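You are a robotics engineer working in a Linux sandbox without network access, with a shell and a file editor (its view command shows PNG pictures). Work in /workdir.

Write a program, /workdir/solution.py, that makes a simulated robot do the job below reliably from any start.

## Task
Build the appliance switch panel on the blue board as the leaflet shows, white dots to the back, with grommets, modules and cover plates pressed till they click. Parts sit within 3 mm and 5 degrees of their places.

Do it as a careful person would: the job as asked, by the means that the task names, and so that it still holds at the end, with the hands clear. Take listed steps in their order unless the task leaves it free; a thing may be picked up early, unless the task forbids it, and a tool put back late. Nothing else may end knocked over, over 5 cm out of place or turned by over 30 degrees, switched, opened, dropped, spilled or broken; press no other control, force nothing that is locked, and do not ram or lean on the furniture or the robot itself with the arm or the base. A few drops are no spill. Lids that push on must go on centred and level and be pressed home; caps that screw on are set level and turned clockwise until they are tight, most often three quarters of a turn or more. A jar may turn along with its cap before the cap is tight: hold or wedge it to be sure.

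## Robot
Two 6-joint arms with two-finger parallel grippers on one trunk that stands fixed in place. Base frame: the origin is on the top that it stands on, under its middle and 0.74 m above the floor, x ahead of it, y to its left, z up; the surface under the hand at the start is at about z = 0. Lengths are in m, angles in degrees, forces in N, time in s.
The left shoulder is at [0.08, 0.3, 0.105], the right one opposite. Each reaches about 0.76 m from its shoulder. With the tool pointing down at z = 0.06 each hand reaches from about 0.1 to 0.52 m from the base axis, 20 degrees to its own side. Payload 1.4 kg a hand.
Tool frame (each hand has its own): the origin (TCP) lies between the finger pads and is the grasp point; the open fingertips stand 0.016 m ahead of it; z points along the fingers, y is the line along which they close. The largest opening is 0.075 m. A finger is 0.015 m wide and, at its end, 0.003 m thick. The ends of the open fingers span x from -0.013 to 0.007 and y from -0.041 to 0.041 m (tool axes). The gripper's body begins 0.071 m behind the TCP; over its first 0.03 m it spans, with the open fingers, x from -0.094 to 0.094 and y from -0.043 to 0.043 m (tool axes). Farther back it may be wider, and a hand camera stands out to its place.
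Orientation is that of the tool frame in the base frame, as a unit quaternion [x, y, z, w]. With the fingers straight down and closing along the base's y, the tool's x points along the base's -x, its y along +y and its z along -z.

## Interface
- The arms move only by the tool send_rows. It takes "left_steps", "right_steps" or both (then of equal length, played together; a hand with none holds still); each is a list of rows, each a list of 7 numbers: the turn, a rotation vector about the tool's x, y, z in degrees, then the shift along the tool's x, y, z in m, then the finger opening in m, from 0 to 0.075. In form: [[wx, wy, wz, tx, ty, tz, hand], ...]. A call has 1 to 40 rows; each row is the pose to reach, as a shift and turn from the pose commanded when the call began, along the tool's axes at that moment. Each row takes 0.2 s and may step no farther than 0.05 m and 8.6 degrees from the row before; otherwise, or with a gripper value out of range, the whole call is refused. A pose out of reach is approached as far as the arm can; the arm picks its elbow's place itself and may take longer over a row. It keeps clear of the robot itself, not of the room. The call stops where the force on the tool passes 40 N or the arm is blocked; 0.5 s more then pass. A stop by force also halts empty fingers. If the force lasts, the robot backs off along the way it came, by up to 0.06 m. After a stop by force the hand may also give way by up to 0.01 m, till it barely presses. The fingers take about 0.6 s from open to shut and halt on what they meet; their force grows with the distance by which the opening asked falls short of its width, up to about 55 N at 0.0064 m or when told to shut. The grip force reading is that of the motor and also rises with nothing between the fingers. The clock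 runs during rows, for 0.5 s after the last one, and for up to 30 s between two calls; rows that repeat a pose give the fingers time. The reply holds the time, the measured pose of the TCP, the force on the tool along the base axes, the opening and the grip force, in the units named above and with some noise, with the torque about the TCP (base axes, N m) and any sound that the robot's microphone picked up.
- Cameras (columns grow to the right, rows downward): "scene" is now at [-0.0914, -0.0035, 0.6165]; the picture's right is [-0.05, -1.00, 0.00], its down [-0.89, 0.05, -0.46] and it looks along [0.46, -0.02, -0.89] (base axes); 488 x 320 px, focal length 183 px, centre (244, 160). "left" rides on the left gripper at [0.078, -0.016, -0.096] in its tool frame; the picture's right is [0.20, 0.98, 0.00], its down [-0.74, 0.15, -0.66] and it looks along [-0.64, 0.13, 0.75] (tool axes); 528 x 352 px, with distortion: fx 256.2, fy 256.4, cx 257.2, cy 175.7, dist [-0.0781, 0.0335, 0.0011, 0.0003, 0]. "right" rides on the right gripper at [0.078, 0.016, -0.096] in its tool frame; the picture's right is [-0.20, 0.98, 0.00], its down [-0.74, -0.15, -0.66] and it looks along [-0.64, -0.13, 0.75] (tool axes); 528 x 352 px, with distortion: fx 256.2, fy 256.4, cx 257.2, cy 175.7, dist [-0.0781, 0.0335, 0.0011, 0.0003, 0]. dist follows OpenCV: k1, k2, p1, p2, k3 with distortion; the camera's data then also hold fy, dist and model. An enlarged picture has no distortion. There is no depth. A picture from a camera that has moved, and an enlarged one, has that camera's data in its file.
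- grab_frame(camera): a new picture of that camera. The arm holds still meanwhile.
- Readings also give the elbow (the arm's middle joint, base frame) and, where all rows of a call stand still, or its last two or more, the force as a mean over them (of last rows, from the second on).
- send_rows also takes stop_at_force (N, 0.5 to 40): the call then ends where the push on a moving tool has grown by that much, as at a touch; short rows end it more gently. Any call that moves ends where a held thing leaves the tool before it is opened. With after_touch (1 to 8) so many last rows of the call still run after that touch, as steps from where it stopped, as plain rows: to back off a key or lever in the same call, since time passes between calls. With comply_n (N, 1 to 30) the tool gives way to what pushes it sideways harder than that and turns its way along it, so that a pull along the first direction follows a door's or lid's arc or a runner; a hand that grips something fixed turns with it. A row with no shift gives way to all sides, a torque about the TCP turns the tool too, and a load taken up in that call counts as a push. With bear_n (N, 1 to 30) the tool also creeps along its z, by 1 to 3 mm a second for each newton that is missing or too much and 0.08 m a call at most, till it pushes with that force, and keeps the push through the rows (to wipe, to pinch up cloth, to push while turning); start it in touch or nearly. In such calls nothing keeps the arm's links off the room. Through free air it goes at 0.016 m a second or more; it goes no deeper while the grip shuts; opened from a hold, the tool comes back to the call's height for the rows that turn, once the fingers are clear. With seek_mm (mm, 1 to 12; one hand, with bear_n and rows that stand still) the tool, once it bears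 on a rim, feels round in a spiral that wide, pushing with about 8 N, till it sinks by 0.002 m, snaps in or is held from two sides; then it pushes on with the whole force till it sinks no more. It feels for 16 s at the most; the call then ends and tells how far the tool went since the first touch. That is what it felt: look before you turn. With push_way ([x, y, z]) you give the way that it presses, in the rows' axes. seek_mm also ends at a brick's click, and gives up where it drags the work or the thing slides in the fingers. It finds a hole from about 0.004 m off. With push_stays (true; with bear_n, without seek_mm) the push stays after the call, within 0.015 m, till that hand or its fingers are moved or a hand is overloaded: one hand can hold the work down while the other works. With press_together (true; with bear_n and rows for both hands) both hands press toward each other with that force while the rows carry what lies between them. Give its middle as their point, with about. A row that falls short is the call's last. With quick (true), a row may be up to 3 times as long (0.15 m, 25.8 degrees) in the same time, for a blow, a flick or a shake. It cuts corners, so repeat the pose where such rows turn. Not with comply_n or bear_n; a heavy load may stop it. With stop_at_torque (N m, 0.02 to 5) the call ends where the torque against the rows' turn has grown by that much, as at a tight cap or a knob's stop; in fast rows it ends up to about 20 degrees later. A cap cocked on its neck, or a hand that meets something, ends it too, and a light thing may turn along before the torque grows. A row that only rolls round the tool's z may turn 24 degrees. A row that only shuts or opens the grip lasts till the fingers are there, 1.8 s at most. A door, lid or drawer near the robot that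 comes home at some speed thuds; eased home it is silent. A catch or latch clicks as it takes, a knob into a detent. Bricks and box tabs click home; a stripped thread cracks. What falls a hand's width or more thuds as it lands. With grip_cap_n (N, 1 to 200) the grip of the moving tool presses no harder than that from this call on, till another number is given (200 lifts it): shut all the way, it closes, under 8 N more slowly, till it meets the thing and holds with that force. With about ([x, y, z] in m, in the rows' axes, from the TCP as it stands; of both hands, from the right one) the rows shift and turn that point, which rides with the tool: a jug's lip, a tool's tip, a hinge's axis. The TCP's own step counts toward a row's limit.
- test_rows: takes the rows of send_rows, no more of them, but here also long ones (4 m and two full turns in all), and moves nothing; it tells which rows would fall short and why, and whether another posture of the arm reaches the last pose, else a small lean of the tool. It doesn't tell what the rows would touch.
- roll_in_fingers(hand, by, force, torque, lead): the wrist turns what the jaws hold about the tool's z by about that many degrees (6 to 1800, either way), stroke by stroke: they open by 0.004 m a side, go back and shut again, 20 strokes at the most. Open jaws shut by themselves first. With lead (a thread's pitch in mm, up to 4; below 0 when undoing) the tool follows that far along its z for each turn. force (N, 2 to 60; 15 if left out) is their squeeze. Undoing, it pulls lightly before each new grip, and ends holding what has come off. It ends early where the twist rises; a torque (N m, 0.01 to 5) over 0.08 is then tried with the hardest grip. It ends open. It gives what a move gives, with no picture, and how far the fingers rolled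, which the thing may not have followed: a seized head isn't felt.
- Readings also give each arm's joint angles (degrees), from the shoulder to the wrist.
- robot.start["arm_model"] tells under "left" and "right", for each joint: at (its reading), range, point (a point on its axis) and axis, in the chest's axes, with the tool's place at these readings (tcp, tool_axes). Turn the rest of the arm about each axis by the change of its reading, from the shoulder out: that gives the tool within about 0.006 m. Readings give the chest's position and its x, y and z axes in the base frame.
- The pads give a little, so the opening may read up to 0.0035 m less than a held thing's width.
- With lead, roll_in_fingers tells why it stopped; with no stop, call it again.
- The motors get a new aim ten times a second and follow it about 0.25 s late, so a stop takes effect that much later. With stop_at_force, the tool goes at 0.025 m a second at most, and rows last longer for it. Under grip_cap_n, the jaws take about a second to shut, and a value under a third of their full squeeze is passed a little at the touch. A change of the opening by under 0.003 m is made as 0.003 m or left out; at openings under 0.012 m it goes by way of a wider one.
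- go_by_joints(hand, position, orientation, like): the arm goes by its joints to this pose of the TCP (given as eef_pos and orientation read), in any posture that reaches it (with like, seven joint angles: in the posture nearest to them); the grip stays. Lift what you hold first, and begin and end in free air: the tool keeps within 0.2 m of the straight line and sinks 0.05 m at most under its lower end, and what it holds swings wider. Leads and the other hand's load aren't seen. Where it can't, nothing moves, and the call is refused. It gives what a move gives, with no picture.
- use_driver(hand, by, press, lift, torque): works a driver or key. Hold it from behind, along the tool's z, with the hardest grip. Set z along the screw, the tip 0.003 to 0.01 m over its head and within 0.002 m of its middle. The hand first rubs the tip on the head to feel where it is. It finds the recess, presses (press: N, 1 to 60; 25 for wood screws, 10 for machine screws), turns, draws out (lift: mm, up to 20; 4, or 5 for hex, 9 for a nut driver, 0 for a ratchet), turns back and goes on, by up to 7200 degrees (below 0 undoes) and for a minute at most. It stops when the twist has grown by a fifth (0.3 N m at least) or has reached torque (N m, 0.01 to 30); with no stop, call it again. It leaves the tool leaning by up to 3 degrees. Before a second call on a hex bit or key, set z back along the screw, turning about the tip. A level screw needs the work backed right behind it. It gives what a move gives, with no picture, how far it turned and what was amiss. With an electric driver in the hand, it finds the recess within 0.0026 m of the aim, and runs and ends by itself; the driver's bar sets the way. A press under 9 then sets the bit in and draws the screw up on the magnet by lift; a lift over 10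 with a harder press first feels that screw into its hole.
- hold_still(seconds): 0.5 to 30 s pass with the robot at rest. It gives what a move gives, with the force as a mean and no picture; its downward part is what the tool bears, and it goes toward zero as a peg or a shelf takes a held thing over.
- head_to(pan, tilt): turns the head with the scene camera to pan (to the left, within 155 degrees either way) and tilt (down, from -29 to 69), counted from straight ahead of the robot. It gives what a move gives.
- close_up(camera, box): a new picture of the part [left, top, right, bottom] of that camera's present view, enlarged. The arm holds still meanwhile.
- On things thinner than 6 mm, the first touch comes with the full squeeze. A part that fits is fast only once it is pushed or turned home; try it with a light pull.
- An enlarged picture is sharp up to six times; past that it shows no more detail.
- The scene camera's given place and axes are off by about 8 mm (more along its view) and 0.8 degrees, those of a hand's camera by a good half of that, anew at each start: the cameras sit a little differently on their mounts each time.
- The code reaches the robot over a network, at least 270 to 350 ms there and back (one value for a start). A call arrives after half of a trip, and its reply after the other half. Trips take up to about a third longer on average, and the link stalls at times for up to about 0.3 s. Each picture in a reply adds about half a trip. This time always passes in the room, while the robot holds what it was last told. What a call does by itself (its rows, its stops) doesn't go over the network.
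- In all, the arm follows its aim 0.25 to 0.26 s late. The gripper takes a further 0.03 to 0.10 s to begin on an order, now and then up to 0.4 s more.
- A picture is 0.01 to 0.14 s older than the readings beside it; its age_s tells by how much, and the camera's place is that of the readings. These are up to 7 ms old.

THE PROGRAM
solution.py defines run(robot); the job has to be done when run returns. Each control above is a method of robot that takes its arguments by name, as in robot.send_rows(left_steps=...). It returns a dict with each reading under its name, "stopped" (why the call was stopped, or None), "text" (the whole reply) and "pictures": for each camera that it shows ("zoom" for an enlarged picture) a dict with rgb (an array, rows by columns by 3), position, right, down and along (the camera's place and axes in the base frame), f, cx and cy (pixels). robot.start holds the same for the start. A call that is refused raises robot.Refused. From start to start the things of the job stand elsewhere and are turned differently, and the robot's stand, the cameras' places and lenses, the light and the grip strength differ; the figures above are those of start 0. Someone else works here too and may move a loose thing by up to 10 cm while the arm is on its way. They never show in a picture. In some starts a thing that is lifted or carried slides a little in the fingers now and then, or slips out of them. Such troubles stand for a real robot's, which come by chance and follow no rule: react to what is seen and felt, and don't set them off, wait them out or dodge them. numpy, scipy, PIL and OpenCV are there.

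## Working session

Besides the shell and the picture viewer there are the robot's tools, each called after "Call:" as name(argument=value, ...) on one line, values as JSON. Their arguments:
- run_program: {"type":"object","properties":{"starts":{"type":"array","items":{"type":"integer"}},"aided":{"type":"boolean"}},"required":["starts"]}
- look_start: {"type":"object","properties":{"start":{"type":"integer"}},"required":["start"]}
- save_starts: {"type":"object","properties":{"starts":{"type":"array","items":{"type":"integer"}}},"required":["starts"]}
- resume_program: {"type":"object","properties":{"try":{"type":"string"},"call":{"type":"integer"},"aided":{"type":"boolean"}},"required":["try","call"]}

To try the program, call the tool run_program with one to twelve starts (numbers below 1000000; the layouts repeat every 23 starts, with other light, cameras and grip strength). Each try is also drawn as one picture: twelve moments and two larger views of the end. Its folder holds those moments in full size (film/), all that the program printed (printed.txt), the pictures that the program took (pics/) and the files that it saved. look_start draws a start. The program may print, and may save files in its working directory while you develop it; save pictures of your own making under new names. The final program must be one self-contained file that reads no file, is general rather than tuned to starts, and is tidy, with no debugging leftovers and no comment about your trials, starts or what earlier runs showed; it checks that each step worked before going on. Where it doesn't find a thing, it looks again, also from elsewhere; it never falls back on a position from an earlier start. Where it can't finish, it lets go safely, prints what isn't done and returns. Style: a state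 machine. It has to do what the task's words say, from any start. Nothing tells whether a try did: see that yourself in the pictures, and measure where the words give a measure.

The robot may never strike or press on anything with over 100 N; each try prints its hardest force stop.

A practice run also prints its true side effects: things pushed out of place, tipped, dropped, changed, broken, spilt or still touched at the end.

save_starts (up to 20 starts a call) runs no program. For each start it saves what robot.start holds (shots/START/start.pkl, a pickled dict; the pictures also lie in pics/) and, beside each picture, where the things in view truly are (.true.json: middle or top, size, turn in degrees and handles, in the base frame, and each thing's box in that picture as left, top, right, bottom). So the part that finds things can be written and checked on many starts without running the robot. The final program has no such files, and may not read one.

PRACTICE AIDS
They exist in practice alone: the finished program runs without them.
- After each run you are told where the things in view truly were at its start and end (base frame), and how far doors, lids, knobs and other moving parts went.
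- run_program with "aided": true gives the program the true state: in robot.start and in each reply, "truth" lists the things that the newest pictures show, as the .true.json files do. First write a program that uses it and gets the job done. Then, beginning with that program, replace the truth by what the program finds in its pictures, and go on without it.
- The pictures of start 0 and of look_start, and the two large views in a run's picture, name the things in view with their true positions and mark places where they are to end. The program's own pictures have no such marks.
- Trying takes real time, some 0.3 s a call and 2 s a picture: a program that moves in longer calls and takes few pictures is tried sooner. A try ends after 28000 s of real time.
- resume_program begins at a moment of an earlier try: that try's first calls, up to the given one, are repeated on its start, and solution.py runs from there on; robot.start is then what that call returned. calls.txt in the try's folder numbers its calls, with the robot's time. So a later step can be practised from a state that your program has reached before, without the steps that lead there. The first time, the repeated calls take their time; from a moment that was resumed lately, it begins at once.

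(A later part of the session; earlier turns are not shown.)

```bash
cd /workdir; cat src/60_world* src/70_planner*
```

```text
# ---------------------------------------------------------------- world

AREA = np.array([[50.0, -640.0], [600.0, 280.0]])       # the part of the table that is searched
ON_TABLE = spread(0.2, 20, 40, 0.3)
NUDGED = spread(0, 6, 5, 0)
JOLTED = spread(0.5, 0.5, 1.5, 1.5)         # how far the hand may have moved unknown to its joints


class Thing(Body):
    """The board or a part. It rides on the table, the hand or the board."""

    def __init__(self, belief, kind, colour):
        super().__init__(belief, None, np.eye(4), np.zeros(6))
        self.kind, self.colour = kind, colour
        self.seen = False       # it has a pose, if only an old one
        self.found = False      # it was there at the last look

    def __str__(self):
        return f'{self.colour} {self.kind.name}'

    @property
    def corners(self):
        return apply(self.pose, self.kind.shape.corners)

    @property
    def middle(self):
        return apply(self.pose, self.kind.shape.middle)

    @property
    def placed(self):
        """Whether its pose is known, and that of the thing it rides on."""
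        return self.found and (not isinstance(self.parent, Thing) or self.parent.placed)

    def put_down(self, deviations):
        """Takes it as standing on the table, under where it is."""
        self.attach(None, shift(*self.pose[:2, 3]) @ turn(z=heading(self.pose)), deviations)


class World:
    """Finds the things with the arm's camera and keeps track of them."""

    def __init__(self, belief, arm):
        self.belief, self.arm = belief, arm
        self.board = Thing(belief, BOARD, 'slate')
        self.stand = Thing(belief, STAND, 'white')
        self.things = [self.board, self.stand] + [Thing(belief, step.kind, step.colour) for step in LEAFLET]

    def scene(self, but=None):
        """All that may hide a thing from the camera."""
        back = inv(self.arm.camera.pose)
        things = [(thing.kind.shape, back @ thing.pose) for thing in self.things
                  if thing.placed and thing is not but and (but is None or thing.parent is not but)]
        return [(hand_shape(round(self.arm.opening)), inv(self.arm.camera.offset)), *things]

    def built(self, thing):
        """A thing's shape with the parts that ride on it."""
        shape = Shape().add(thing.kind.shape, np.eye(4))
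        for part in self.things:
            if part.found and part.parent is thing:
                shape.add(part.kind.shape, part.offset)
        return shape

    def fit(self, view, thing, slack=np.zeros(6)):
        pose, _, cov = thing.seen_from(self.arm.camera)
        return view.match(self.built(thing), pose, cov + np.diag(slack ** 2), self.scene(thing))

    def track(self, view, thing, slack=NUDGED):
        """Corrects a thing's pose from a picture. False if it isn't within the slack of where it was."""
        match, wider = self.fit(view, thing), self.fit(view, thing, slack + JOLTED)
        moved = wider.support > match.support + 0.05
        if max(match.support, wider.support * moved) < thing.kind.to_keep:
            return False
        if moved:
            self.belief.loosen(thing.slot, slack)
            self.belief.loosen(self.arm.hand.slot, JOLTED)
        thing.observe(self.arm.camera, wider if moved else match)
        return True

    def look(self, thing, slack=NUDGED):
        return self.track(self.arm.snap(thing.corners), thing, slack)

    def confirm(self, view, thing, slack=NUDGED):
        """As track; if that fails it takes a second, wider picture, and then gives the thing up as lost."""
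        thing.found = self.track(view, thing, slack) or self.track(self.arm.snap(), thing, 2 * slack)
        if not thing.found:
            raise Setback(f'the {thing} is not where it was')

    def review(self, view):
        """Checks that the loose things in this picture are still where they were."""
        for thing in self.things:
            if thing.found and thing.parent is None:
                match = self.fit(view, thing)
                if thing is self.stand:
                    thing.found = match.share < 0.25 or match.support > STAND.to_keep
                elif match.share > 0.8 and match.support < 0.6:
                    thing.found = self.look(thing)
                elif match.share > 0.5 and match.support > 0.6:
                    thing.observe(self.arm.camera, match)

    def discover(self):
        """Looks for the missing things from where the arm stands."""
        view = self.arm.snap()
        self.review(view)
        for kind in KINDS:
            for pose in self.candidates(view, kind) if self.missing(kind) else ():
                if self.missing(kind) and not self.taken(kind, pose):
                    self.identify(kind, pose)
            if self.board.found and not self.stand.found:
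                self.find_stand(view)

    def find_stand(self, view):
        """Looks for the leaflet behind the board, so that the hand can keep off it."""
        back, cov = inv(self.arm.camera.pose), np.diag(spread(0.5, 4, 14, 2) ** 2)
        x, y = self.board.pose[:2, 3]
        seeds = [shift(x + ahead, y + aside) @ turn(z=-90) for ahead in range(140, 320, 25) for aside in range(-160, 121, 28)]
        matches = [view.match(STAND.shape, back @ seed, cov, self.scene()) for seed in seeds]
        match = max(matches, key=lambda match: match.support * (match.share > 0.23))
        if match.support > STAND.to_find and match.share > 0.23:
            self.adopt(self.stand, match)

    def adopt(self, thing, match):
        """Takes a match for a thing that stands on the table."""
        thing.parent, thing.offset = None, self.arm.camera.pose @ match.pose
        thing.put_down(ON_TABLE)
        thing.observe(self.arm.camera, match._replace(cov=match.cov + np.diag(spread(1, 0.3, 2, 2) ** 2) * (thing is self.stand)))
        thing.seen = thing.found = True

    def missing(self, kind=None):
        return [thing for thing in self.things if not thing.found and (kind is None or thing.kind is kind)]

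    def taken(self, kind, pose):
        """Whether something known already explains what the camera shows there."""
        eye = self.arm.camera.pose[:3, 3]
        top = apply(self.arm.camera.pose @ pose, np.array([0, 0, kind.top]))
        for thing in self.things:
            if thing.found and thing.parent is None and thing is not self.stand:
                ray = apply(inv(thing.pose), np.linspace(top, top + 0.1 * (eye - top), 8))
                if (np.abs(ray[:, :2]) < thing.kind.shape.extent + 5).all(1).any():
                    return True
        return False

    def candidates(self, view, kind):
        """The poses at which this picture may show a missing thing of this kind, the likeliest first."""
        scene, missing = self.scene(), self.missing(kind)
        slides = (0, -PITCH, PITCH) if kind is YOKE else (0,)       # a yoke's windows look alike
        matches = [view.match(self.built(missing[0]), pose @ shift(x), spotting_cov(kind, pose), scene)
                   for pose in view.spot(self.arm.camera.pose, kind, AREA)
                   if not self.taken(kind, pose) and view.tint(kind, pose, scene) in [thing.colour for thing in missing]
                   for x in slides]
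        matches = [match for match in matches if match.support > kind.to_find - 0.13 and match.share > 0.5]
        return [match.pose for match in sorted(matches, key=lambda match: -match.support)]

    def identify(self, kind, pose):
        """Takes a closer look at what may be a missing thing."""
        arm, scene, cov = self.arm, self.scene(), spotting_cov(kind, pose)
        shape = self.built(self.missing(kind)[0])
        view = arm.snap(apply(arm.camera.pose @ pose, 1.2 * shape.corners))
        match = view.match(shape, pose, cov, scene)
        if kind is SWITCH:
            whiteness = [view.colour(apply(match.pose @ turn(z=yaw), DOT)).min() for yaw in (0, 180)]
            if max(whiteness) < 1.25 * min(whiteness):
                return
            match = view.match(shape, match.pose @ turn(z=180 * np.argmax(whiteness)), cov / 4, scene)
        colour, place = view.tint(kind, match.pose, scene), arm.camera.pose @ match.pose
        things = [thing for thing in self.missing(kind) if thing.colour == colour]
        plain = not kind.shape.small or view.plain(apply(match.pose, kind.patch))
        if things and plain and match.support > kind.to_find and match.share > (0.5 if kind is BOARD else 0.75):
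            self.adopt(min(things, key=lambda thing: apart(thing.pose, place)[0]), match)


def spotting_cov(kind, pose):
    """How far a thing may be from where the camera has spotted it: most of all along the line of sight."""
    cov, eye = np.diag(spread(2.5, 4, 1.5 if kind.shape.small else 4, 1.5) ** 2), inv(pose)[:3, 3]
    cov[3:, 3:] += np.outer(eye, eye) * 0.03 ** 2
    return cov
# ---------------------------------------------------------------- planner

# hold: the tool's pose in the part's axes; width: of the part there; opening: of the fingers before and after.
Grip = namedtuple('Grip', 'hold width opening')
# goal: the part's pose on the board, or on the table if it is only put down for a better hold.
Plan = namedtuple('Plan', 'grip goal on_board')
HOVER = 22.0            # how high over its hold the hand takes its last look
LEANS = (0, 6, 12, 18, 24, 30, 36, -10, -20, -30, -37, -44, -50)
IN_VIEW = np.array([-25, 0, 150])       # a point of the tool that its camera sees well past the fingers
POST = Shape().solid(circle(84, 0), circle(84, 700))
ARM_FOOT = Shape().solid(circle(84, 0), circle(84, 130))


def hold(kind, side, lean, along=0.0):
    """The tool's pose in a part's axes. At side 0 the camera is on its right; the hand leans that way."""
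    tips = shift(along, 0, kind.grip + 6 * abs(np.sin(lean * DEG)))
    return tips @ turn(z=side) @ turn(x=180) @ turn(y=-lean) @ shift(z=-FINGERTIP)


def holds(kind, easy):
    """The ways to hold a part of this kind, with its width between the fingers, the best first."""
    sides = range(0, 360, 15) if kind is GROMMET else (0, 180, 270, 90) if kind.shape.small else (0, 180)
    ways = itertools.product(sides, LEANS[:2] if easy else LEANS, (0,) if easy or kind.shape.small else (0, 25, 50))
    ways = sorted(ways, key=lambda way: abs(way[1]) + 0.6 * way[2] + 20 * (way[0] % 180 == 90))
    found = [(hold(kind, side, lean, along), kind.waist[0 if side % 180 == 90 else 1]) for side, lean, along in ways]
    if kind.bar and not easy:
        ways = itertools.product(LEANS, (90, 270), (-1, 1))
        found += [(hold(kind, side, lean, end * (kind.waist[0] - kind.bar) / 2), kind.bar) for lean, side, end in ways]
    return found


def outline(shape, z):
    """Points all round a shape, at this height."""
    corners = rectangle(*2 * shape.extent, z)
    return np.concatenate([np.linspace(corners[i - 1], corners[i], 10) for i in range(4)])


def backed(tool, distance):
    return tool @ shift(z=-distance)


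class Planner:
    """Chooses holds and routes that the arm can reach and that keep clear of things."""

    def __init__(self, arm, world):
        self.arm, self.world = arm, world

    def obstacles(self, but=None):
        """For each thing in the way its shape, the inverse of its pose and the berth to give it."""
        fixed = [(POST, np.eye(4), 0), (ARM_FOOT, shift(*-self.arm.linkage.base), 0)]
        return fixed + [(thing.kind.shape, inv(thing.pose), 10 * (thing.kind is STAND))
                        for thing in self.world.things if thing.seen and thing is not but]

    @staticmethod
    def clearance(pose, spheres, obstacles, floor=-3):
        points, radii = apply(pose, spheres[:, :3]), spheres[:, 3]
        gap = (points[:, 2] - radii).min() - floor
        for shape, back, berth in obstacles:
            local = apply(back, points)
            near = np.abs(local[:, :2]).max(1) - radii < shape.extent.max() + berth + 20
            if near.any():
                gap = min(gap, (shape.distance(local[near]) - radii[near]).min() - berth)
        return gap

    def reaches(self, tool, before, opening, obstacles, room):
        """Whether the hand can come straight to this pose from the one before, with this much room."""
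        if any(self.arm.linkage.solve(pose, margin=4) is None for pose in (before, tool)):
            return False
        spheres = hand_spheres(opening, self.arm.camera.offset)
        way = (tool + share * (before - tool) for share in np.linspace(0, 1.5, 6))
        clear = all(self.clearance(pose, spheres, obstacles) > room for pose in way)
        return clear and self.spares_itself(tool, before, opening, min(2 + 4 * room, 7))

    def spares_itself(self, tool, before, opening, margin):
        """Whether the arm can get down to these poses and up again, even if they turn out that much closer in."""
        linkage = self.arm.linkage
        way = min(linkage.outward(tool), tool[:3, 3] * (1, 1, 0), key=norm)
        if norm(way) > CLOSE_IN:
            return True
        tool, before = (shift(*-margin * way / norm(way)) @ pose for pose in (tool, before))
        poses = [linkage.lifted(before, rise) for rise in (96, 64, 32, 16, 0)] + [linkage.lifted(tool, rise) for rise in (0, 16, 32)]
        path = [linkage.solve_leaning(pose) for pose in poses]
        return all(joints is not None for joints in path) and self.arm.allows(path, opening)

    def takes(self, kind, pose, obstacles, easy=False):
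        """The grips with which a part can be taken from this pose; the easy ones are upright and have room."""
        for room, spare in ((3, 12), (1.2, 7), (0.2, 4))[:1 if easy else 3]:
            for grasp, width in holds(kind, easy):
                if self.reaches(pose @ grasp, backed(pose @ grasp, HOVER), width + spare, obstacles, room):
                    yield Grip(grasp, width, width + spare)

    def fitting(self, kind, grips, seat, obstacles):
        """A plan that puts a part home with one of these grips, or None."""
        seats = [seat @ turn(z=yaw) for yaw in range(0, 360, 30)] if kind is GROMMET else [seat]
        for grip in grips:
            if grip.width in kind.waist and -grip.hold[2, 2] > np.cos(21 * DEG) and apply(grip.hold, TIPS)[2] < kind.grip + 4:
                for goal in sorted(seats, key=lambda goal: abs(heading(goal @ grip.hold))):
                    tool = self.world.board.pose @ goal @ grip.hold
                    if self.reaches(tool, raised(tool, kind.entry - kind.seat + 6), grip.width + 3, obstacles, 0.2):
                        return Plan(grip, goal, True)
        return None

    def free_places(self, part, obstacles):
        """Poses on the table with room round them, the nearest first."""
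        rim = np.insert(outline(part.kind.shape, 15), 3, 0, axis=1)
        spots = [part.pose[:2, 3]] + [np.array([x, y]) for x in range(180, 470, 30) for y in range(-480, 130, 30)]
        for x, y in sorted(spots, key=lambda spot: norm(spot - part.pose[:2, 3])):
            for yaw in (-90, -65, -115):
                pose = shift(x, y) @ turn(z=yaw)
                if norm(self.arm.linkage.outward(pose)) > CLOSE_IN and self.clearance(pose, rim, obstacles) > 12:
                    yield pose

    def resting(self, grips, places, obstacles):
        """A plan that puts a part down at one of these places with one of these grips, or None."""
        for grip, pose in itertools.product(grips, places):
            if self.reaches(pose @ grip.hold, raised(pose @ grip.hold, 10), grip.opening, obstacles, 1.2):
                return Plan(grip, pose, False)
        return None

    def plan(self, part, grips, seat, fitter):
        """Puts a part home with one of these grips, or else down where the fitter's planner finds it easy."""
        kind, obstacles = part.kind, self.obstacles(part)
        grips, spare = itertools.tee(grips)
        plan = self.fitting(kind, grips, seat, obstacles) if self.arm is fitter.arm and part.found else None
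        grips = list(itertools.islice(spare, 8)) if plan is None else []
        if grips:
            places = (pose for pose in self.free_places(part, obstacles)
                      if fitter.fitting(kind, fitter.takes(kind, pose, obstacles, easy=True), seat, obstacles))
            plan = self.resting(grips, itertools.islice(places, 30), obstacles)
        return plan

    def vantages(self, thing):
        """Joint readings from which the camera has a close view of a thing, each from another side."""
        linkage, place = self.arm.linkage, shift(*thing.middle)
        x, y, _ = linkage.outward(place)
        poses = [place @ turn(z=np.arctan2(y, x) / DEG + side) @ turn(x=180) @ shift(*-IN_VIEW) for side in (90, 270, 180, 135, 225)]
        return [joints for joints in (linkage.solve_leaning(pose, IN_VIEW) for pose in poses) if joints is not None]

    def route(self, goal, opening, load):
        """The joint readings that lead up, and those that lead across and down to this pose of the hand or these readings."""
        arm, linkage = self.arm, self.arm.linkage
        opening = max(arm.opening, opening)
        spheres, obstacles = hand_spheres(opening, arm.camera.offset), self.obstacles(load)
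        if load is not None:
            rim = apply(load.offset, outline(load.kind.shape, 0))
            spheres = np.r_[spheres, np.c_[rim, np.zeros(len(rim))]]
        rises = np.arange(0, 161, 16)
        ups = [arm.joints] + [linkage.solve_leaning(linkage.lifted(arm.hand.pose, rise)) for rise in rises[1:]]
        downs = [goal] if goal.ndim == 1 else [linkage.solve_leaning(linkage.lifted(goal, rise)) for rise in rises]
        ups, downs = (list(itertools.takewhile(lambda joints: joints is not None, leg)) for leg in (ups, downs))
        heights = sorted(itertools.product(range(len(ups)), range(len(downs))), key=norm)
        for room, (i, j) in itertools.product((14, 3), heights):
            count = int(np.abs(ups[i] - downs[j]).max() / (2.5 * DEG)) + 3
            across = np.linspace(ups[i], downs[j], count)
            scattered = across[np.argsort(np.arange(-1, count - 1) * 0.618 % 1)]
            if all(self.clearance(linkage.truly(joints)[0], spheres, obstacles, floor=30) > room for joints in scattered):
                if arm.allows(across[::count // 30 + 1], opening + 10):
                    return ups[1:i + 1], downs[j::-1]
        raise NoWay('there is no free way')
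```

```bash
cd /workdir; cat src/80_job*; cat dev/build.py dev/trace.py dev/drop.py dev/rec.py dev/opt.py dev/h4.py
```

```text
# ---------------------------------------------------------------- job

# Joint readings, in degrees, from which the hand camera looks down on the table.
LOOKOUTS = np.radians([(-10, -25, 110, 70, 50, 90), (-45, 5, 85, 85, 50, 90), (-55, -20, 110, 85, 50, 90),
                       (10, -20, 110, 85, 50, 90), (30, 20, 65, 80, 50, 90), (35, 5, 85, 80, 50, 90),
                       (-15, 5, 80, 78, 60, 90), (-80, -10, 100, 85, 50, 90),
                       (-15, -5, 95, 80, 130, -90), (55, -20, 110, 85, 130, -90)])
PARKED = np.radians((-50, -30, 110, 75, 90, 0))
TRIES = 18              # for each step of the leaflet
PRESSES = (6, 10, 14, 18, 22, 26, 30, 34, 37, 42, 48)       # N
DITHER = ((0, 0), (0, 0.7), (0, -0.7), (0.7, 0), (-0.7, 0))     # of the aim, after a part has jammed
IN_HAND, SLID, SEATED = spread(1.5, 2, 1.2, 1), spread(7, 4, 4, 4), spread(0.4, 0.7, 0.6, 0.4)
ROUGH, FINE, LINED_UP = spread(1.5, 1.5, 1.5, 4), spread(1, 1, 1, 0.8), spread(0.6, 0.6, 0.6, 1.8)
AS_PLANNED, HOME = spread(3, 4, 3, 1.8), spread(3.5, 3.5, 2.2, 1.8)


class State(Enum):
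    PREPARE = auto()
    SEARCH = auto()
    CHOOSE = auto()
    SWAP = auto()
    APPROACH = auto()
    GRASP = auto()
    CARRY = auto()
    SET_DOWN = auto()
    ALIGN = auto()
    INSERT = auto()
    PRESS = auto()
    RELEASE = auto()
    CHECK = auto()
    RECOVER = auto()
    GIVE_UP = auto()
    FINISH = auto()
    END = auto()


AFTER_SETBACK = {State.GIVE_UP: State.FINISH, State.FINISH: State.END}      # all other states go on to RECOVER


class Job:
    """The state machine. Each state is a method that gives the next state or raises a Setback.

    The right arm, the fitter, builds the panel; the left one hands on what is out of its reach.
    """

    def __init__(self, robot):
        self.robot, self.belief = robot, Belief()
        self.fitter, self.helper = (Arm(robot, side, self.belief) for side in ('right', 'left'))
        self.world = World(self.belief, self.fitter)
        self.board = self.world.board
        self.fitted = []        # the parts of the steps that are done
        self.part = self.plan = None
        self.tries = self.misses = self.jams = 0

    def run(self, state=State.PREPARE):
        while state is not State.END:
            try:
                state = getattr(self, state.name.lower())()
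            except (Setback, self.robot.Refused) as setback:
                print(f'{state.name}: {setback}')
                self.misses += state in (State.APPROACH, State.GRASP)
                self.jams += state in (State.INSERT, State.PRESS)
                state = AFTER_SETBACK.get(state, State.RECOVER)
        for step in LEAFLET[len(self.fitted):]:
            print(f'Not done: the {step.colour} {step.kind.name} in the {"back" if step.y == BACK else "front"} box.')

    # What the states share.

    @property
    def arm(self):
        return self.world.arm

    @property
    def other_arm(self):
        return self.helper if self.arm is self.fitter else self.fitter

    @property
    def planner(self):
        return Planner(self.arm, self.world)

    @property
    def step(self):
        return LEAFLET[len(self.fitted)]

    @property
    def load(self):
        """The part in hand, if any."""
        return self.part if self.part is not None and self.part.parent is self.arm.hand else None

    @property
    def present_grip(self):
        return self.plan.grip._replace(hold=inv(self.part.offset))

    @property
    def held_as_planned(self):
        return within(off(self.present_grip.hold, self.plan.grip.hold), AS_PLANNED)

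    @property
    def clicked(self):
        return self.arm.sounds[-1:] in (['snap'], ['click'])

    @property
    def host(self):
        """What the part of this step fits into, and that thing's own seat on the board."""
        step = self.step
        for done, part in reversed(list(zip(LEAFLET, self.fitted))):
            if done.y == step.y and done.kind is step.kind.host and (done.kind is YOKE or done.x == step.x):
                return part, seat_of(done)
        return self.board, np.eye(4)

    @property
    def target(self):
        """Where the part in hand is to end."""
        host, seat = self.host
        return host.pose @ inv(seat) @ self.plan.goal if self.plan.on_board else self.plan.goal

    def hand_at(self, height):
        """The hand's pose that holds the part this high over its target."""
        place = raised(self.target, height) @ shift(*DITHER[self.jams % len(DITHER)])
        return self.arm.attainable(place @ inv(self.part.offset))

    def go(self, goal, opening=0.0):
        """Takes the hand up, across and down; the fingers go to this opening once they are up."""
        arm, pace = self.arm, 35 if self.load is None else 20
        up, onward = self.planner.route(goal, opening, self.load)
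        arm.travel(up, pace)
        arm.asked = opening
        arm.travel(onward, pace)

    def withdraw(self, goal):
        """Draws the hand off to this pose. False if it is held back each time."""
        goal = self.arm.attainable(goal)
        return any(self.arm.reach(goal, ROUGH) for _ in range(3))

    def lookouts(self, things):
        """The lookouts, those first that face where these things were last seen."""
        def aside(lookout):
            back = inv(self.arm.linkage.truly(lookout)[0] @ self.arm.camera.offset)
            rays = [apply(back, thing.pose[:3, 3]) for thing in things if thing.seen]
            return min((-ray[2] / norm(ray) for ray in rays), default=0)
        return sorted(LOOKOUTS + np.radians([4, 3, -2, -2, 0, 6]) * np.sin(2 * self.tries), key=aside)

    def survey(self, lookout):
        self.go(lookout)
        if self.load is None and not self.arm.calibrated:
            self.arm.calibrate()
        self.world.discover()

    def watch(self):
        """Looks at the part and at its place, and gives its twist from there."""
        part, world, host = self.part, self.world, self.host[0]
        around = apply(self.target, rectangle(*2 * part.kind.shape.extent + 40, part.kind.entry - part.kind.seat))
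        view = self.arm.snap(np.r_[part.corners, around])
        world.confirm(view, self.board)
        if host is not self.board:
            world.track(view, host, SEATED)
        world.confirm(view, part, SLID)
        return off(part.pose, self.target)

    # The states.

    def prepare(self):
        for arm, posture in ((self.helper, PARKED), (self.fitter, LOOKOUTS[0])):
            arm.travel([np.r_[arm.joints[0], posture[1:]], posture])
        return State.SEARCH

    def search(self):
        """Looks from one place after another till nothing is missing; with a part in hand, only for the board."""
        wanted = self.world.missing(None if self.load is None else BOARD)
        for lookout in self.lookouts(wanted):
            if all(thing.found for thing in wanted):
                break
            with suppress(NoWay):
                self.survey(lookout)
        return State.CHOOSE

    def choose(self):
        """Picks the part for the next step, the arm, the grip and where to take it."""
        if len(self.fitted) == len(LEAFLET):
            return State.FINISH
        self.tries += 1
        if self.tries > TRIES:
            return State.GIVE_UP
        if not self.board.found:
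            raise Setback('the board is not to be found')
        step, fitter = self.step, Planner(self.fitter, self.world)
        if self.load is not None:
            plan = self.planner.plan(self.part, [self.present_grip], seat_of(step), fitter)
            if plan is None:
                raise Setback(f'there is no place for the {self.part}')
            self.plan = plan
            return State.CARRY
        parts = [thing for thing in self.world.things if thing.found and thing not in self.fitted
                 and thing.kind is step.kind and thing.colour == step.colour]
        parts = [part for part in parts if part.parent is self.board] or parts
        for arm in (self.arm, self.other_arm):
            planner = Planner(arm, self.world)
            for part in sorted(parts, key=lambda part: norm(part.pose[:3, 3] - arm.linkage.base)):
                grips = rotated(planner.takes(part.kind, part.pose, planner.obstacles(part)), self.misses)
                plan = planner.plan(part, grips, seat_of(step), fitter)
                if plan is not None:
                    self.part, self.plan = part, plan
                    return State.APPROACH if arm is self.arm else State.SWAP
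        raise Setback(f'no {step.colour} {step.kind.name} is in reach')

    def swap(self):
        """Parks one arm and brings out the other."""
        self.go(PARKED)
        self.world.arm = self.other_arm
        self.survey(self.lookouts([self.part])[0])
        return State.SEARCH

    def approach(self):
        """Brings the open fingers round the part, looking at it on the way."""
        arm, part, grip = self.arm, self.part, self.plan.grip
        planned = part.pose
        self.go(arm.linkage.lifted(backed(planned @ grip.hold, HOVER), 20), grip.opening)
        for distance, limits in ((HOVER, ROUGH), (0, FINE), (0, FINE)):
            self.world.confirm(arm.snap(part.corners), part)
            if not within(off(part.pose, planned), spread(8, 8, 10, 10)):
                return State.CHOOSE
            goal = backed(part.pose @ grip.hold, distance)
            if not arm.reach(goal, limits) and not within(off(arm.hand.pose, goal), 3.5 * limits):
                raise Setback(f'the fingers meet something at the {part}')
        return State.GRASP

    def grasp(self):
        """Shuts the fingers, lifts the part a little and sees how it is held."""
        arm, part, grip = self.arm, self.part, self.plan.grip
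        arm.grip(0)
        if not -5 < arm.opening - grip.width < 7:
            arm.grip(grip.opening)
            raise Setback(f'the fingers have missed the {part}')
        offset = inv(arm.hand.pose) @ part.pose
        part.attach(arm.hand, shift(y=inv(grip.hold)[1, 3] - offset[1, 3]) @ offset, IN_HAND)
        if not arm.reach(arm.attainable(arm.linkage.lifted(arm.hand.pose, 10)), ROUGH):
            raise Setback(f'the {part} does not come up')
        self.world.confirm(arm.snap(part.corners), part, SLID)
        return State.CARRY if self.held_as_planned else State.CHOOSE

    def carry(self):
        kind = self.part.kind
        self.go(self.hand_at(kind.hover - kind.seat if self.plan.on_board else 15))
        return State.ALIGN if self.plan.on_board else State.SET_DOWN

    def set_down(self):
        """Lowers the part on to the table and lets go of it."""
        arm, part = self.arm, self.part
        part.found = self.world.look(part, SLID)
        for height in (6, -1):
            if not arm.reach(self.hand_at(height), LINED_UP, pace=3):
                break
        arm.push()
        arm.grip(self.plan.grip.opening)
        part.put_down(spread(0.2, 3, 2, 0.3))
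        self.withdraw(backed(arm.hand.pose, HOVER))
        return State.SEARCH if arm is self.fitter else State.SWAP

    def align(self):
        """Lines the part up, by sight, just over where it starts to fit."""
        kind = self.part.kind
        entry = kind.entry - kind.seat
        self.belief.loosen(self.board.slot, spread(0.05, 0.3, 0.7, 0.1))
        self.belief.loosen(self.part.slot, IN_HAND / 4)
        self.arm.sounds.clear()
        self.watch()
        for height, limits in ((entry + 12, ROUGH), (entry + 4, LINED_UP)):
            for _ in range(3):
                if not self.held_as_planned:
                    return State.CHOOSE
                if not self.arm.reach(self.hand_at(height), limits, pace=4):
                    raise Setback(f'the {self.part} does not get over its place')
                self.watch()
                if within(off(self.arm.hand.pose, self.hand_at(height)), 1.4 * limits):
                    break
        return State.INSERT

    def insert(self):
        """Lowers the part into its place till it rests there."""
        kind = self.part.kind
        entry = kind.entry - kind.seat
        for height in np.linspace(entry - 3, 0.5, int(entry / 8) + 2):
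            if not self.arm.reach(self.hand_at(height), spread(1.2, 1.2, 0.7, 2), pace=2):
                break
        self.arm.push(3, self.part.pose[:3, 3])
        if not within(self.watch(), spread(5, 5, 2.5, 4.5)):
            raise Setback(f'the {self.part} has jammed')
        return State.PRESS

    def press(self):
        """Presses the part home: lightly, or harder and harder if it has to click."""
        point, clicks = self.part.pose[:3, 3], self.part.kind.clicks
        for force in PRESSES if clicks else PRESSES[:1]:
            if self.clicked or not self.arm.push(force, point):
                break
        self.arm.push(4, point)
        if clicks and not self.clicked:
            raise Setback(f'the {self.part} does not click')
        return State.RELEASE

    def release(self):
        """Lets go of the part in its place and draws the fingers off it."""
        arm, part = self.arm, self.part
        arm.grip(max(arm.opening + 1, self.plan.grip.width) + 4)
        part.attach(self.board, inv(self.board.pose) @ self.target, SEATED)
        self.belief.loosen(arm.hand.slot, JOLTED)
        self.withdraw(raised(arm.hand.pose, max(BOX_RIM - part.kind.seat, 0) + 14))
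        return State.CHECK

    def check(self):
        """A part is home if its click has held, or else if it is seen there. If not, it is taken again."""
        part = self.part
        if self.clicked if part.kind.clicks else within(self.watch(), HOME):
            self.fitted.append(part)
            self.tries = self.misses = self.jams = 0
        else:
            print(f'CHECK: the {part} is not home')
        return State.CHOOSE

    def recover(self):
        """Lets up and finds out whether the part is still in hand."""
        self.tries += 1
        if self.tries > TRIES:
            return State.GIVE_UP
        self.arm.push()
        if self.load is not None and self.arm.opening < 0.6 * self.plan.grip.width:
            print(f'RECOVER: the {self.part} has slipped out')
            self.part.put_down(ON_TABLE)
            self.part.found = False
        return State.SWAP if self.arm is self.helper and self.load is None else State.SEARCH

    def give_up(self):
        """Puts down what is in hand."""
        if self.load is not None:
            planner, obstacles = self.planner, self.planner.obstacles(self.part)
            self.plan = planner.resting([self.present_grip], planner.free_places(self.part, obstacles), obstacles) or self.plan
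            self.carry()
            self.set_down()
        return State.FINISH

    def finish(self):
        self.go(PARKED)
        return State.END


def rotated(choices, count):
    """The choices, with so many of the first moved to the end."""
    first = list(itertools.islice(choices, count))
    return itertools.chain(choices, first)


def seat_of(step):
    return shift(step.x, step.y, step.kind.seat)


def run(robot):
    Job(robot).run()
"""build.py [extra dev files...]: concatenates src/*.py (+ extras) into solution.py; always writes dev/core.py"""
import sys,glob
core='\n\n'.join(open(f).read() for f in sorted(glob.glob('/workdir/src/*.py')))
open('/workdir/dev/core.py','w').write(core)
open('/workdir/solution.py','w').write(core+''.join('\n\n'+open('/workdir/dev/'+f).read() for f in sys.argv[1:]))
_STOP=globals().get('_STOP',17); _RESUME=globals().get('_RESUME')
def _trace(J,robot):
    for st in State:
        n=st.name.lower()
        if hasattr(J,n):
            def w(f=getattr(J,n),n=n):
                robot.tag=n
                if n=='choose' and len(J.fitted)>=_STOP: return State.FINISH
                if n in('choose','recover','search'): robot.chk[len(robot.log),n]=_dump(J)
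                x=''
                if n=='approach': g=J.plan.grip; x='%s at %s side %d lean %d%s%s'%(J.part,J.part.pose[:3,3].round(),heading(g.hold),np.degrees(np.arccos(-g.hold[2,2])),'' if J.plan.on_board else ' RELAY','' if J.arm is J.fitter else ' LEFT')
                if n=='carry': x='open %.1f in hand %s'%(J.arm.opening,off(J.present_grip.hold,J.plan.grip.hold)*_U)
                if n=='release': x='F %s'%[round(max(l[2].get('right_contact_force',[0,0,0])[2] for l in robot.log[-3:]))]
                print('[%d t%.0f] %s %s'%(len(robot.log),J.arm.reply['clock'],n,x))
                r=f()
                if n=='search': print('   missing',[str(t) for t in J.world.missing()])
                return r
            setattr(J,n,w)
    def watch(f=J.watch):
        e=f(); s=[x['r'][3] for x in _FITS if x['i']==len(robot.log)-1][::2]
        print('     %d'%(len(robot.log)-1),e*_U,'F',np.array(J.arm.reply['right_contact_force']),np.array(s)); return e
    J.watch=watch
_print=print
def print(*a):
    with open('trace.txt','a') as f: _print(*a,file=f)
def run(robot):
    robot=Rec(robot)
    try:
        if _RESUME: J=_load(_b64.b85decode(_RESUME[1]),robot); state=State[_RESUME[0].upper()]
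        else: J=Job(robot); state=State.PREPARE
        _trace(J,robot); J.run(state); _print('fitted',len(J.fitted),'calls',len(robot.log))
    finally: robot.save()
_BUILD=[0,2,2,3,4,6,8,10,12,13,15,5]
def _mosaic(J,robot,rec,what):
    a=J.arm; W=J.world; i=len(robot.log); a.snap()
    for y in range(4):
        for x in range(4): robot.close_up(camera=a.side,box=[132*x,88*y,132*x+132,88*y+88])
    rec.append(dict(i=i,what=what,job=_dump(J),truth=robot.log[i][2].get('truth')))
def run(robot):
    global _STOP
    robot=Rec(robot); rec=[]
    seed=int(abs(robot.start['right_joint angles'][1])*10+abs(robot.start['head pan, tilt'][0])*100); rng=np.random.default_rng(seed)
    try:
        J=Job(robot); _STOP=_BUILD[seed%12]; J.finish=lambda:State.END; _trace(J,robot); J.run(); W=J.world; a=J.arm
        loose=[t for t in W.things[2:] if t not in J.fitted and t.found]
        order=loose[:2]+[loose[2:][i] for i in rng.permutation(len(loose[2:]))[:5]]
        for part in order:
            try:
                robot.tag='drop'; P=J.planner; g=next(P.takes(part.kind,part.pose,P.obstacles(part)),None)
                if g is None: continue
                step=[s for s in LEAFLET if s.kind is part.kind and s.colour==part.colour][0]
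                J.part,J.plan=part,Plan(g,seat_of(step),True)
                if J.approach() is not State.GRASP: continue
                J.grasp()
                goal=a.attainable(raised(W.board.pose@seat_of(step),part.kind.hover-part.kind.seat)@inv(part.offset))
                up,on=J.planner.route(goal,0,part); a.travel(up,20); u=rng.uniform(.45,1.05); j0=a.joints
                if u<1:
                    a.travel([j0+(on[0]-j0)*u],20)
                else: a.travel(on,20)
                a.asked=g.width+14; a.send([a.aim]*2+[a.aim@shift(*rng.normal(size=2)*4*k,0) for k in(1,)])
                print('DROP',part,part.pose[:3,3].round(),a.reply.get('heard'))
                part.put_down(ON_TABLE); part.found=False
                for k,v in enumerate(J.planner.vantages(part)[:2]+[J.lookouts([part])[0]]):
                    with suppress(NoWay):
                        J.go(v); W.review(a.snap()); _mosaic(J,robot,rec,(W.things.index(part),k))
            except Setback as e:
                print('SETBACK',e)
                if J.load: break
        _print('built',len(J.fitted),'views',len(rec))
    finally: robot.save(); _pk.dump(rec,open('drops.pkl','wb'))
import pickle as _pk, time as _time, sys as _sys, io as _io, zlib as _zl, base64 as _b64
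np.set_printoptions(precision=2,suppress=True,linewidth=200)
_U=np.r_[[1/DEG]*3,[1]*3]
_FITS=[]; _REC=[]
def _name(shape):
    for k in KINDS+(STAND,):
        if k.shape is shape: return k.name
    for k in KINDS:
        if len(shape.corners)>=len(k.shape.corners) and np.allclose(shape.corners[:len(k.shape.corners)],k.shape.corners) and np.allclose(shape.edges[:len(k.shape.edges)],k.shape.edges): return k.name
    return float(2*abs(shape.corners[0,1]))
_vi,_vm=View.__init__,View.match
def _init(s,p):
    _vi(s,p); s.index=len(_REC[0].log)-1 if _REC else -1
def _match(s,shape,pose,cov,scene):
    r=_vm(s,shape,pose,cov,scene); f=_sys._getframe(1)
    _FITS.append(dict(i=s.index,by=f.f_code.co_name+'<'+f.f_back.f_code.co_name,shape=_name(shape),pose=pose,cov=cov,scene=[(_name(a),b) for a,b in scene],r=tuple(r)))
    return r
View.__init__,View.match=_init,_match
def _slim(r): return {**r,'pictures':{c:{a:b for a,b in p.items() if a!='rgb'} for c,p in (r.get('pictures') or {}).items()}}
class Rec:
    """records every call"""
    def __init__(s,robot): s._r=robot; s.start=robot.start; s.log=[]; s.Refused=robot.Refused; s.tag=''; _REC[:]=[s]; _FITS.clear(); s.chk={}
    def __getattr__(s,n):
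        def f(**k):
            r=getattr(s._r,n)(**k); s.log.append((n,k,_slim(r),s.tag))
            ex=[x for x in r.get('text','').split('\n') if x and not x.startswith(('left_','right_','chest','head','clock','left joints','right joints','stops so far'))]
            if ex and n not in('close_up','grab_frame','test_rows'): print('   >>',len(s.log)-1,' | '.join(ex)[:300])
            return r
        return f
    def save(s): _pk.dump((s.start,s.log),open('log.pkl','wb')); _pk.dump(_FITS,open('fits.pkl','wb')); _pk.dump(s.chk,open('chk.pkl','wb'))
def _dump(J):
    """the job's state, with classes, kinds and the robot by name"""
    G=globals(); names={id(v):k for k,v in G.items() if isinstance(v,(Kind,type,Shape)) and not k.startswith('_') and (not isinstance(v,type) or v.__module__==Job.__module__)}
    class P(_pk.Pickler):
        def persistent_id(s,o):
            if o is J.robot: return 'robot'
            if isinstance(o,View): return ('view',o.focal,tuple(o.centre),tuple(o.size))
            return names.get(id(o))
    b=_io.BytesIO(); keep=[a.reply for a in(J.fitter,J.helper)]
    for a in(J.fitter,J.helper): a.reply={k:v for k,v in a.reply.items() if k not in('pictures','truth','arm_model')}
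    P(b).dump({k:v for k,v in J.__dict__.items() if not callable(v) or k=='robot'})
    J.fitter.reply,J.helper.reply=keep
    return _zl.compress(b.getvalue(),1)
def _load(data,robot):
    class Un(_pk.Unpickler):
        def persistent_load(s,p):
            if p=='robot': return robot
            if isinstance(p,tuple):
                v=View.__new__(View); v.focal,v.centre,v.size=p[1],np.array(p[2]),np.array(p[3]); return v
            return globals()[p]
    J=Job.__new__(Job); J.__dict__.update(Un(_io.BytesIO(_zl.decompress(data))).load()); return J
def kind_of(n):
    for k,w in((BOARD,'mounting board'),(YOKE,'grid yoke'),(SWITCH,'switch module'),(CARRIER,'fuse carrier'),(FUSE,'fuse module'),(BLANK,'blank module'),(GROMMET,'cable grommet'),(COVER,'brass cover')):
        if w in n: return k
_STOP=17
from h1 import *
import core
ims=[]; R=list(records()); half=int(sys.argv[1]); keys=sys.argv[2].split(',') if len(sys.argv)>2 else None
for n in range(0,len(R),3):
    if (R[n]['key'] not in keys) if keys else n//3%2!=half: continue
    assert [r['what'][1] for r in R[n:n+3]]==[0,1,2]
    best=[]; o=''; tr=None
    for r in R[n:n+3]:
        J,part,T,P=setup(r); tr=truth_of(r,J,part,T) or tr; W=J.world; sh=part.kind.shape
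        H=Hunt(W,part); mid=lambda l:apply(l.pose,sh.middle); Ls=[]
        for s,p in H.places()[:3]: Ls+=H.leads(p)
        for l in best[-1:]:
            p=apply(inv(H.camera),mid(l))
            if H.view.shows(p[None],H.scene[:1])[0]: Ls+=H.leads(p,[l.pose])
        if not Ls: o+=' | none'; continue
        l=max(Ls,key=lambda l:l.score); d='%.0f'%norm(mid(l)-tr[0]) if tr else '?'
        o+=' | %.2f d%s t%.0f'%(l.score,d,tilt(l.pose))
        ok=[b for b in best if norm(mid(b)-mid(l))<12 and (abs if part.kind is YOKE else float)(b.pose[:3,2]@l.pose[:3,2])>np.cos(15*DEG)]
        best.append(l)
        if ok: o+=' AGREE'; break
    print(R[n]['key'],part.kind.name,tr and tr[1],o,flush=True)
    im=draw(l.match[2],[(sh,l.match[0].pose)],H.scene,k=1); cv2.putText(im,R[n]['key']+' '+part.kind.name,(4,30),0,1,(255,0,255),2); ims.append(im)
mont(ims,6,.55,'m%d'%half)
```

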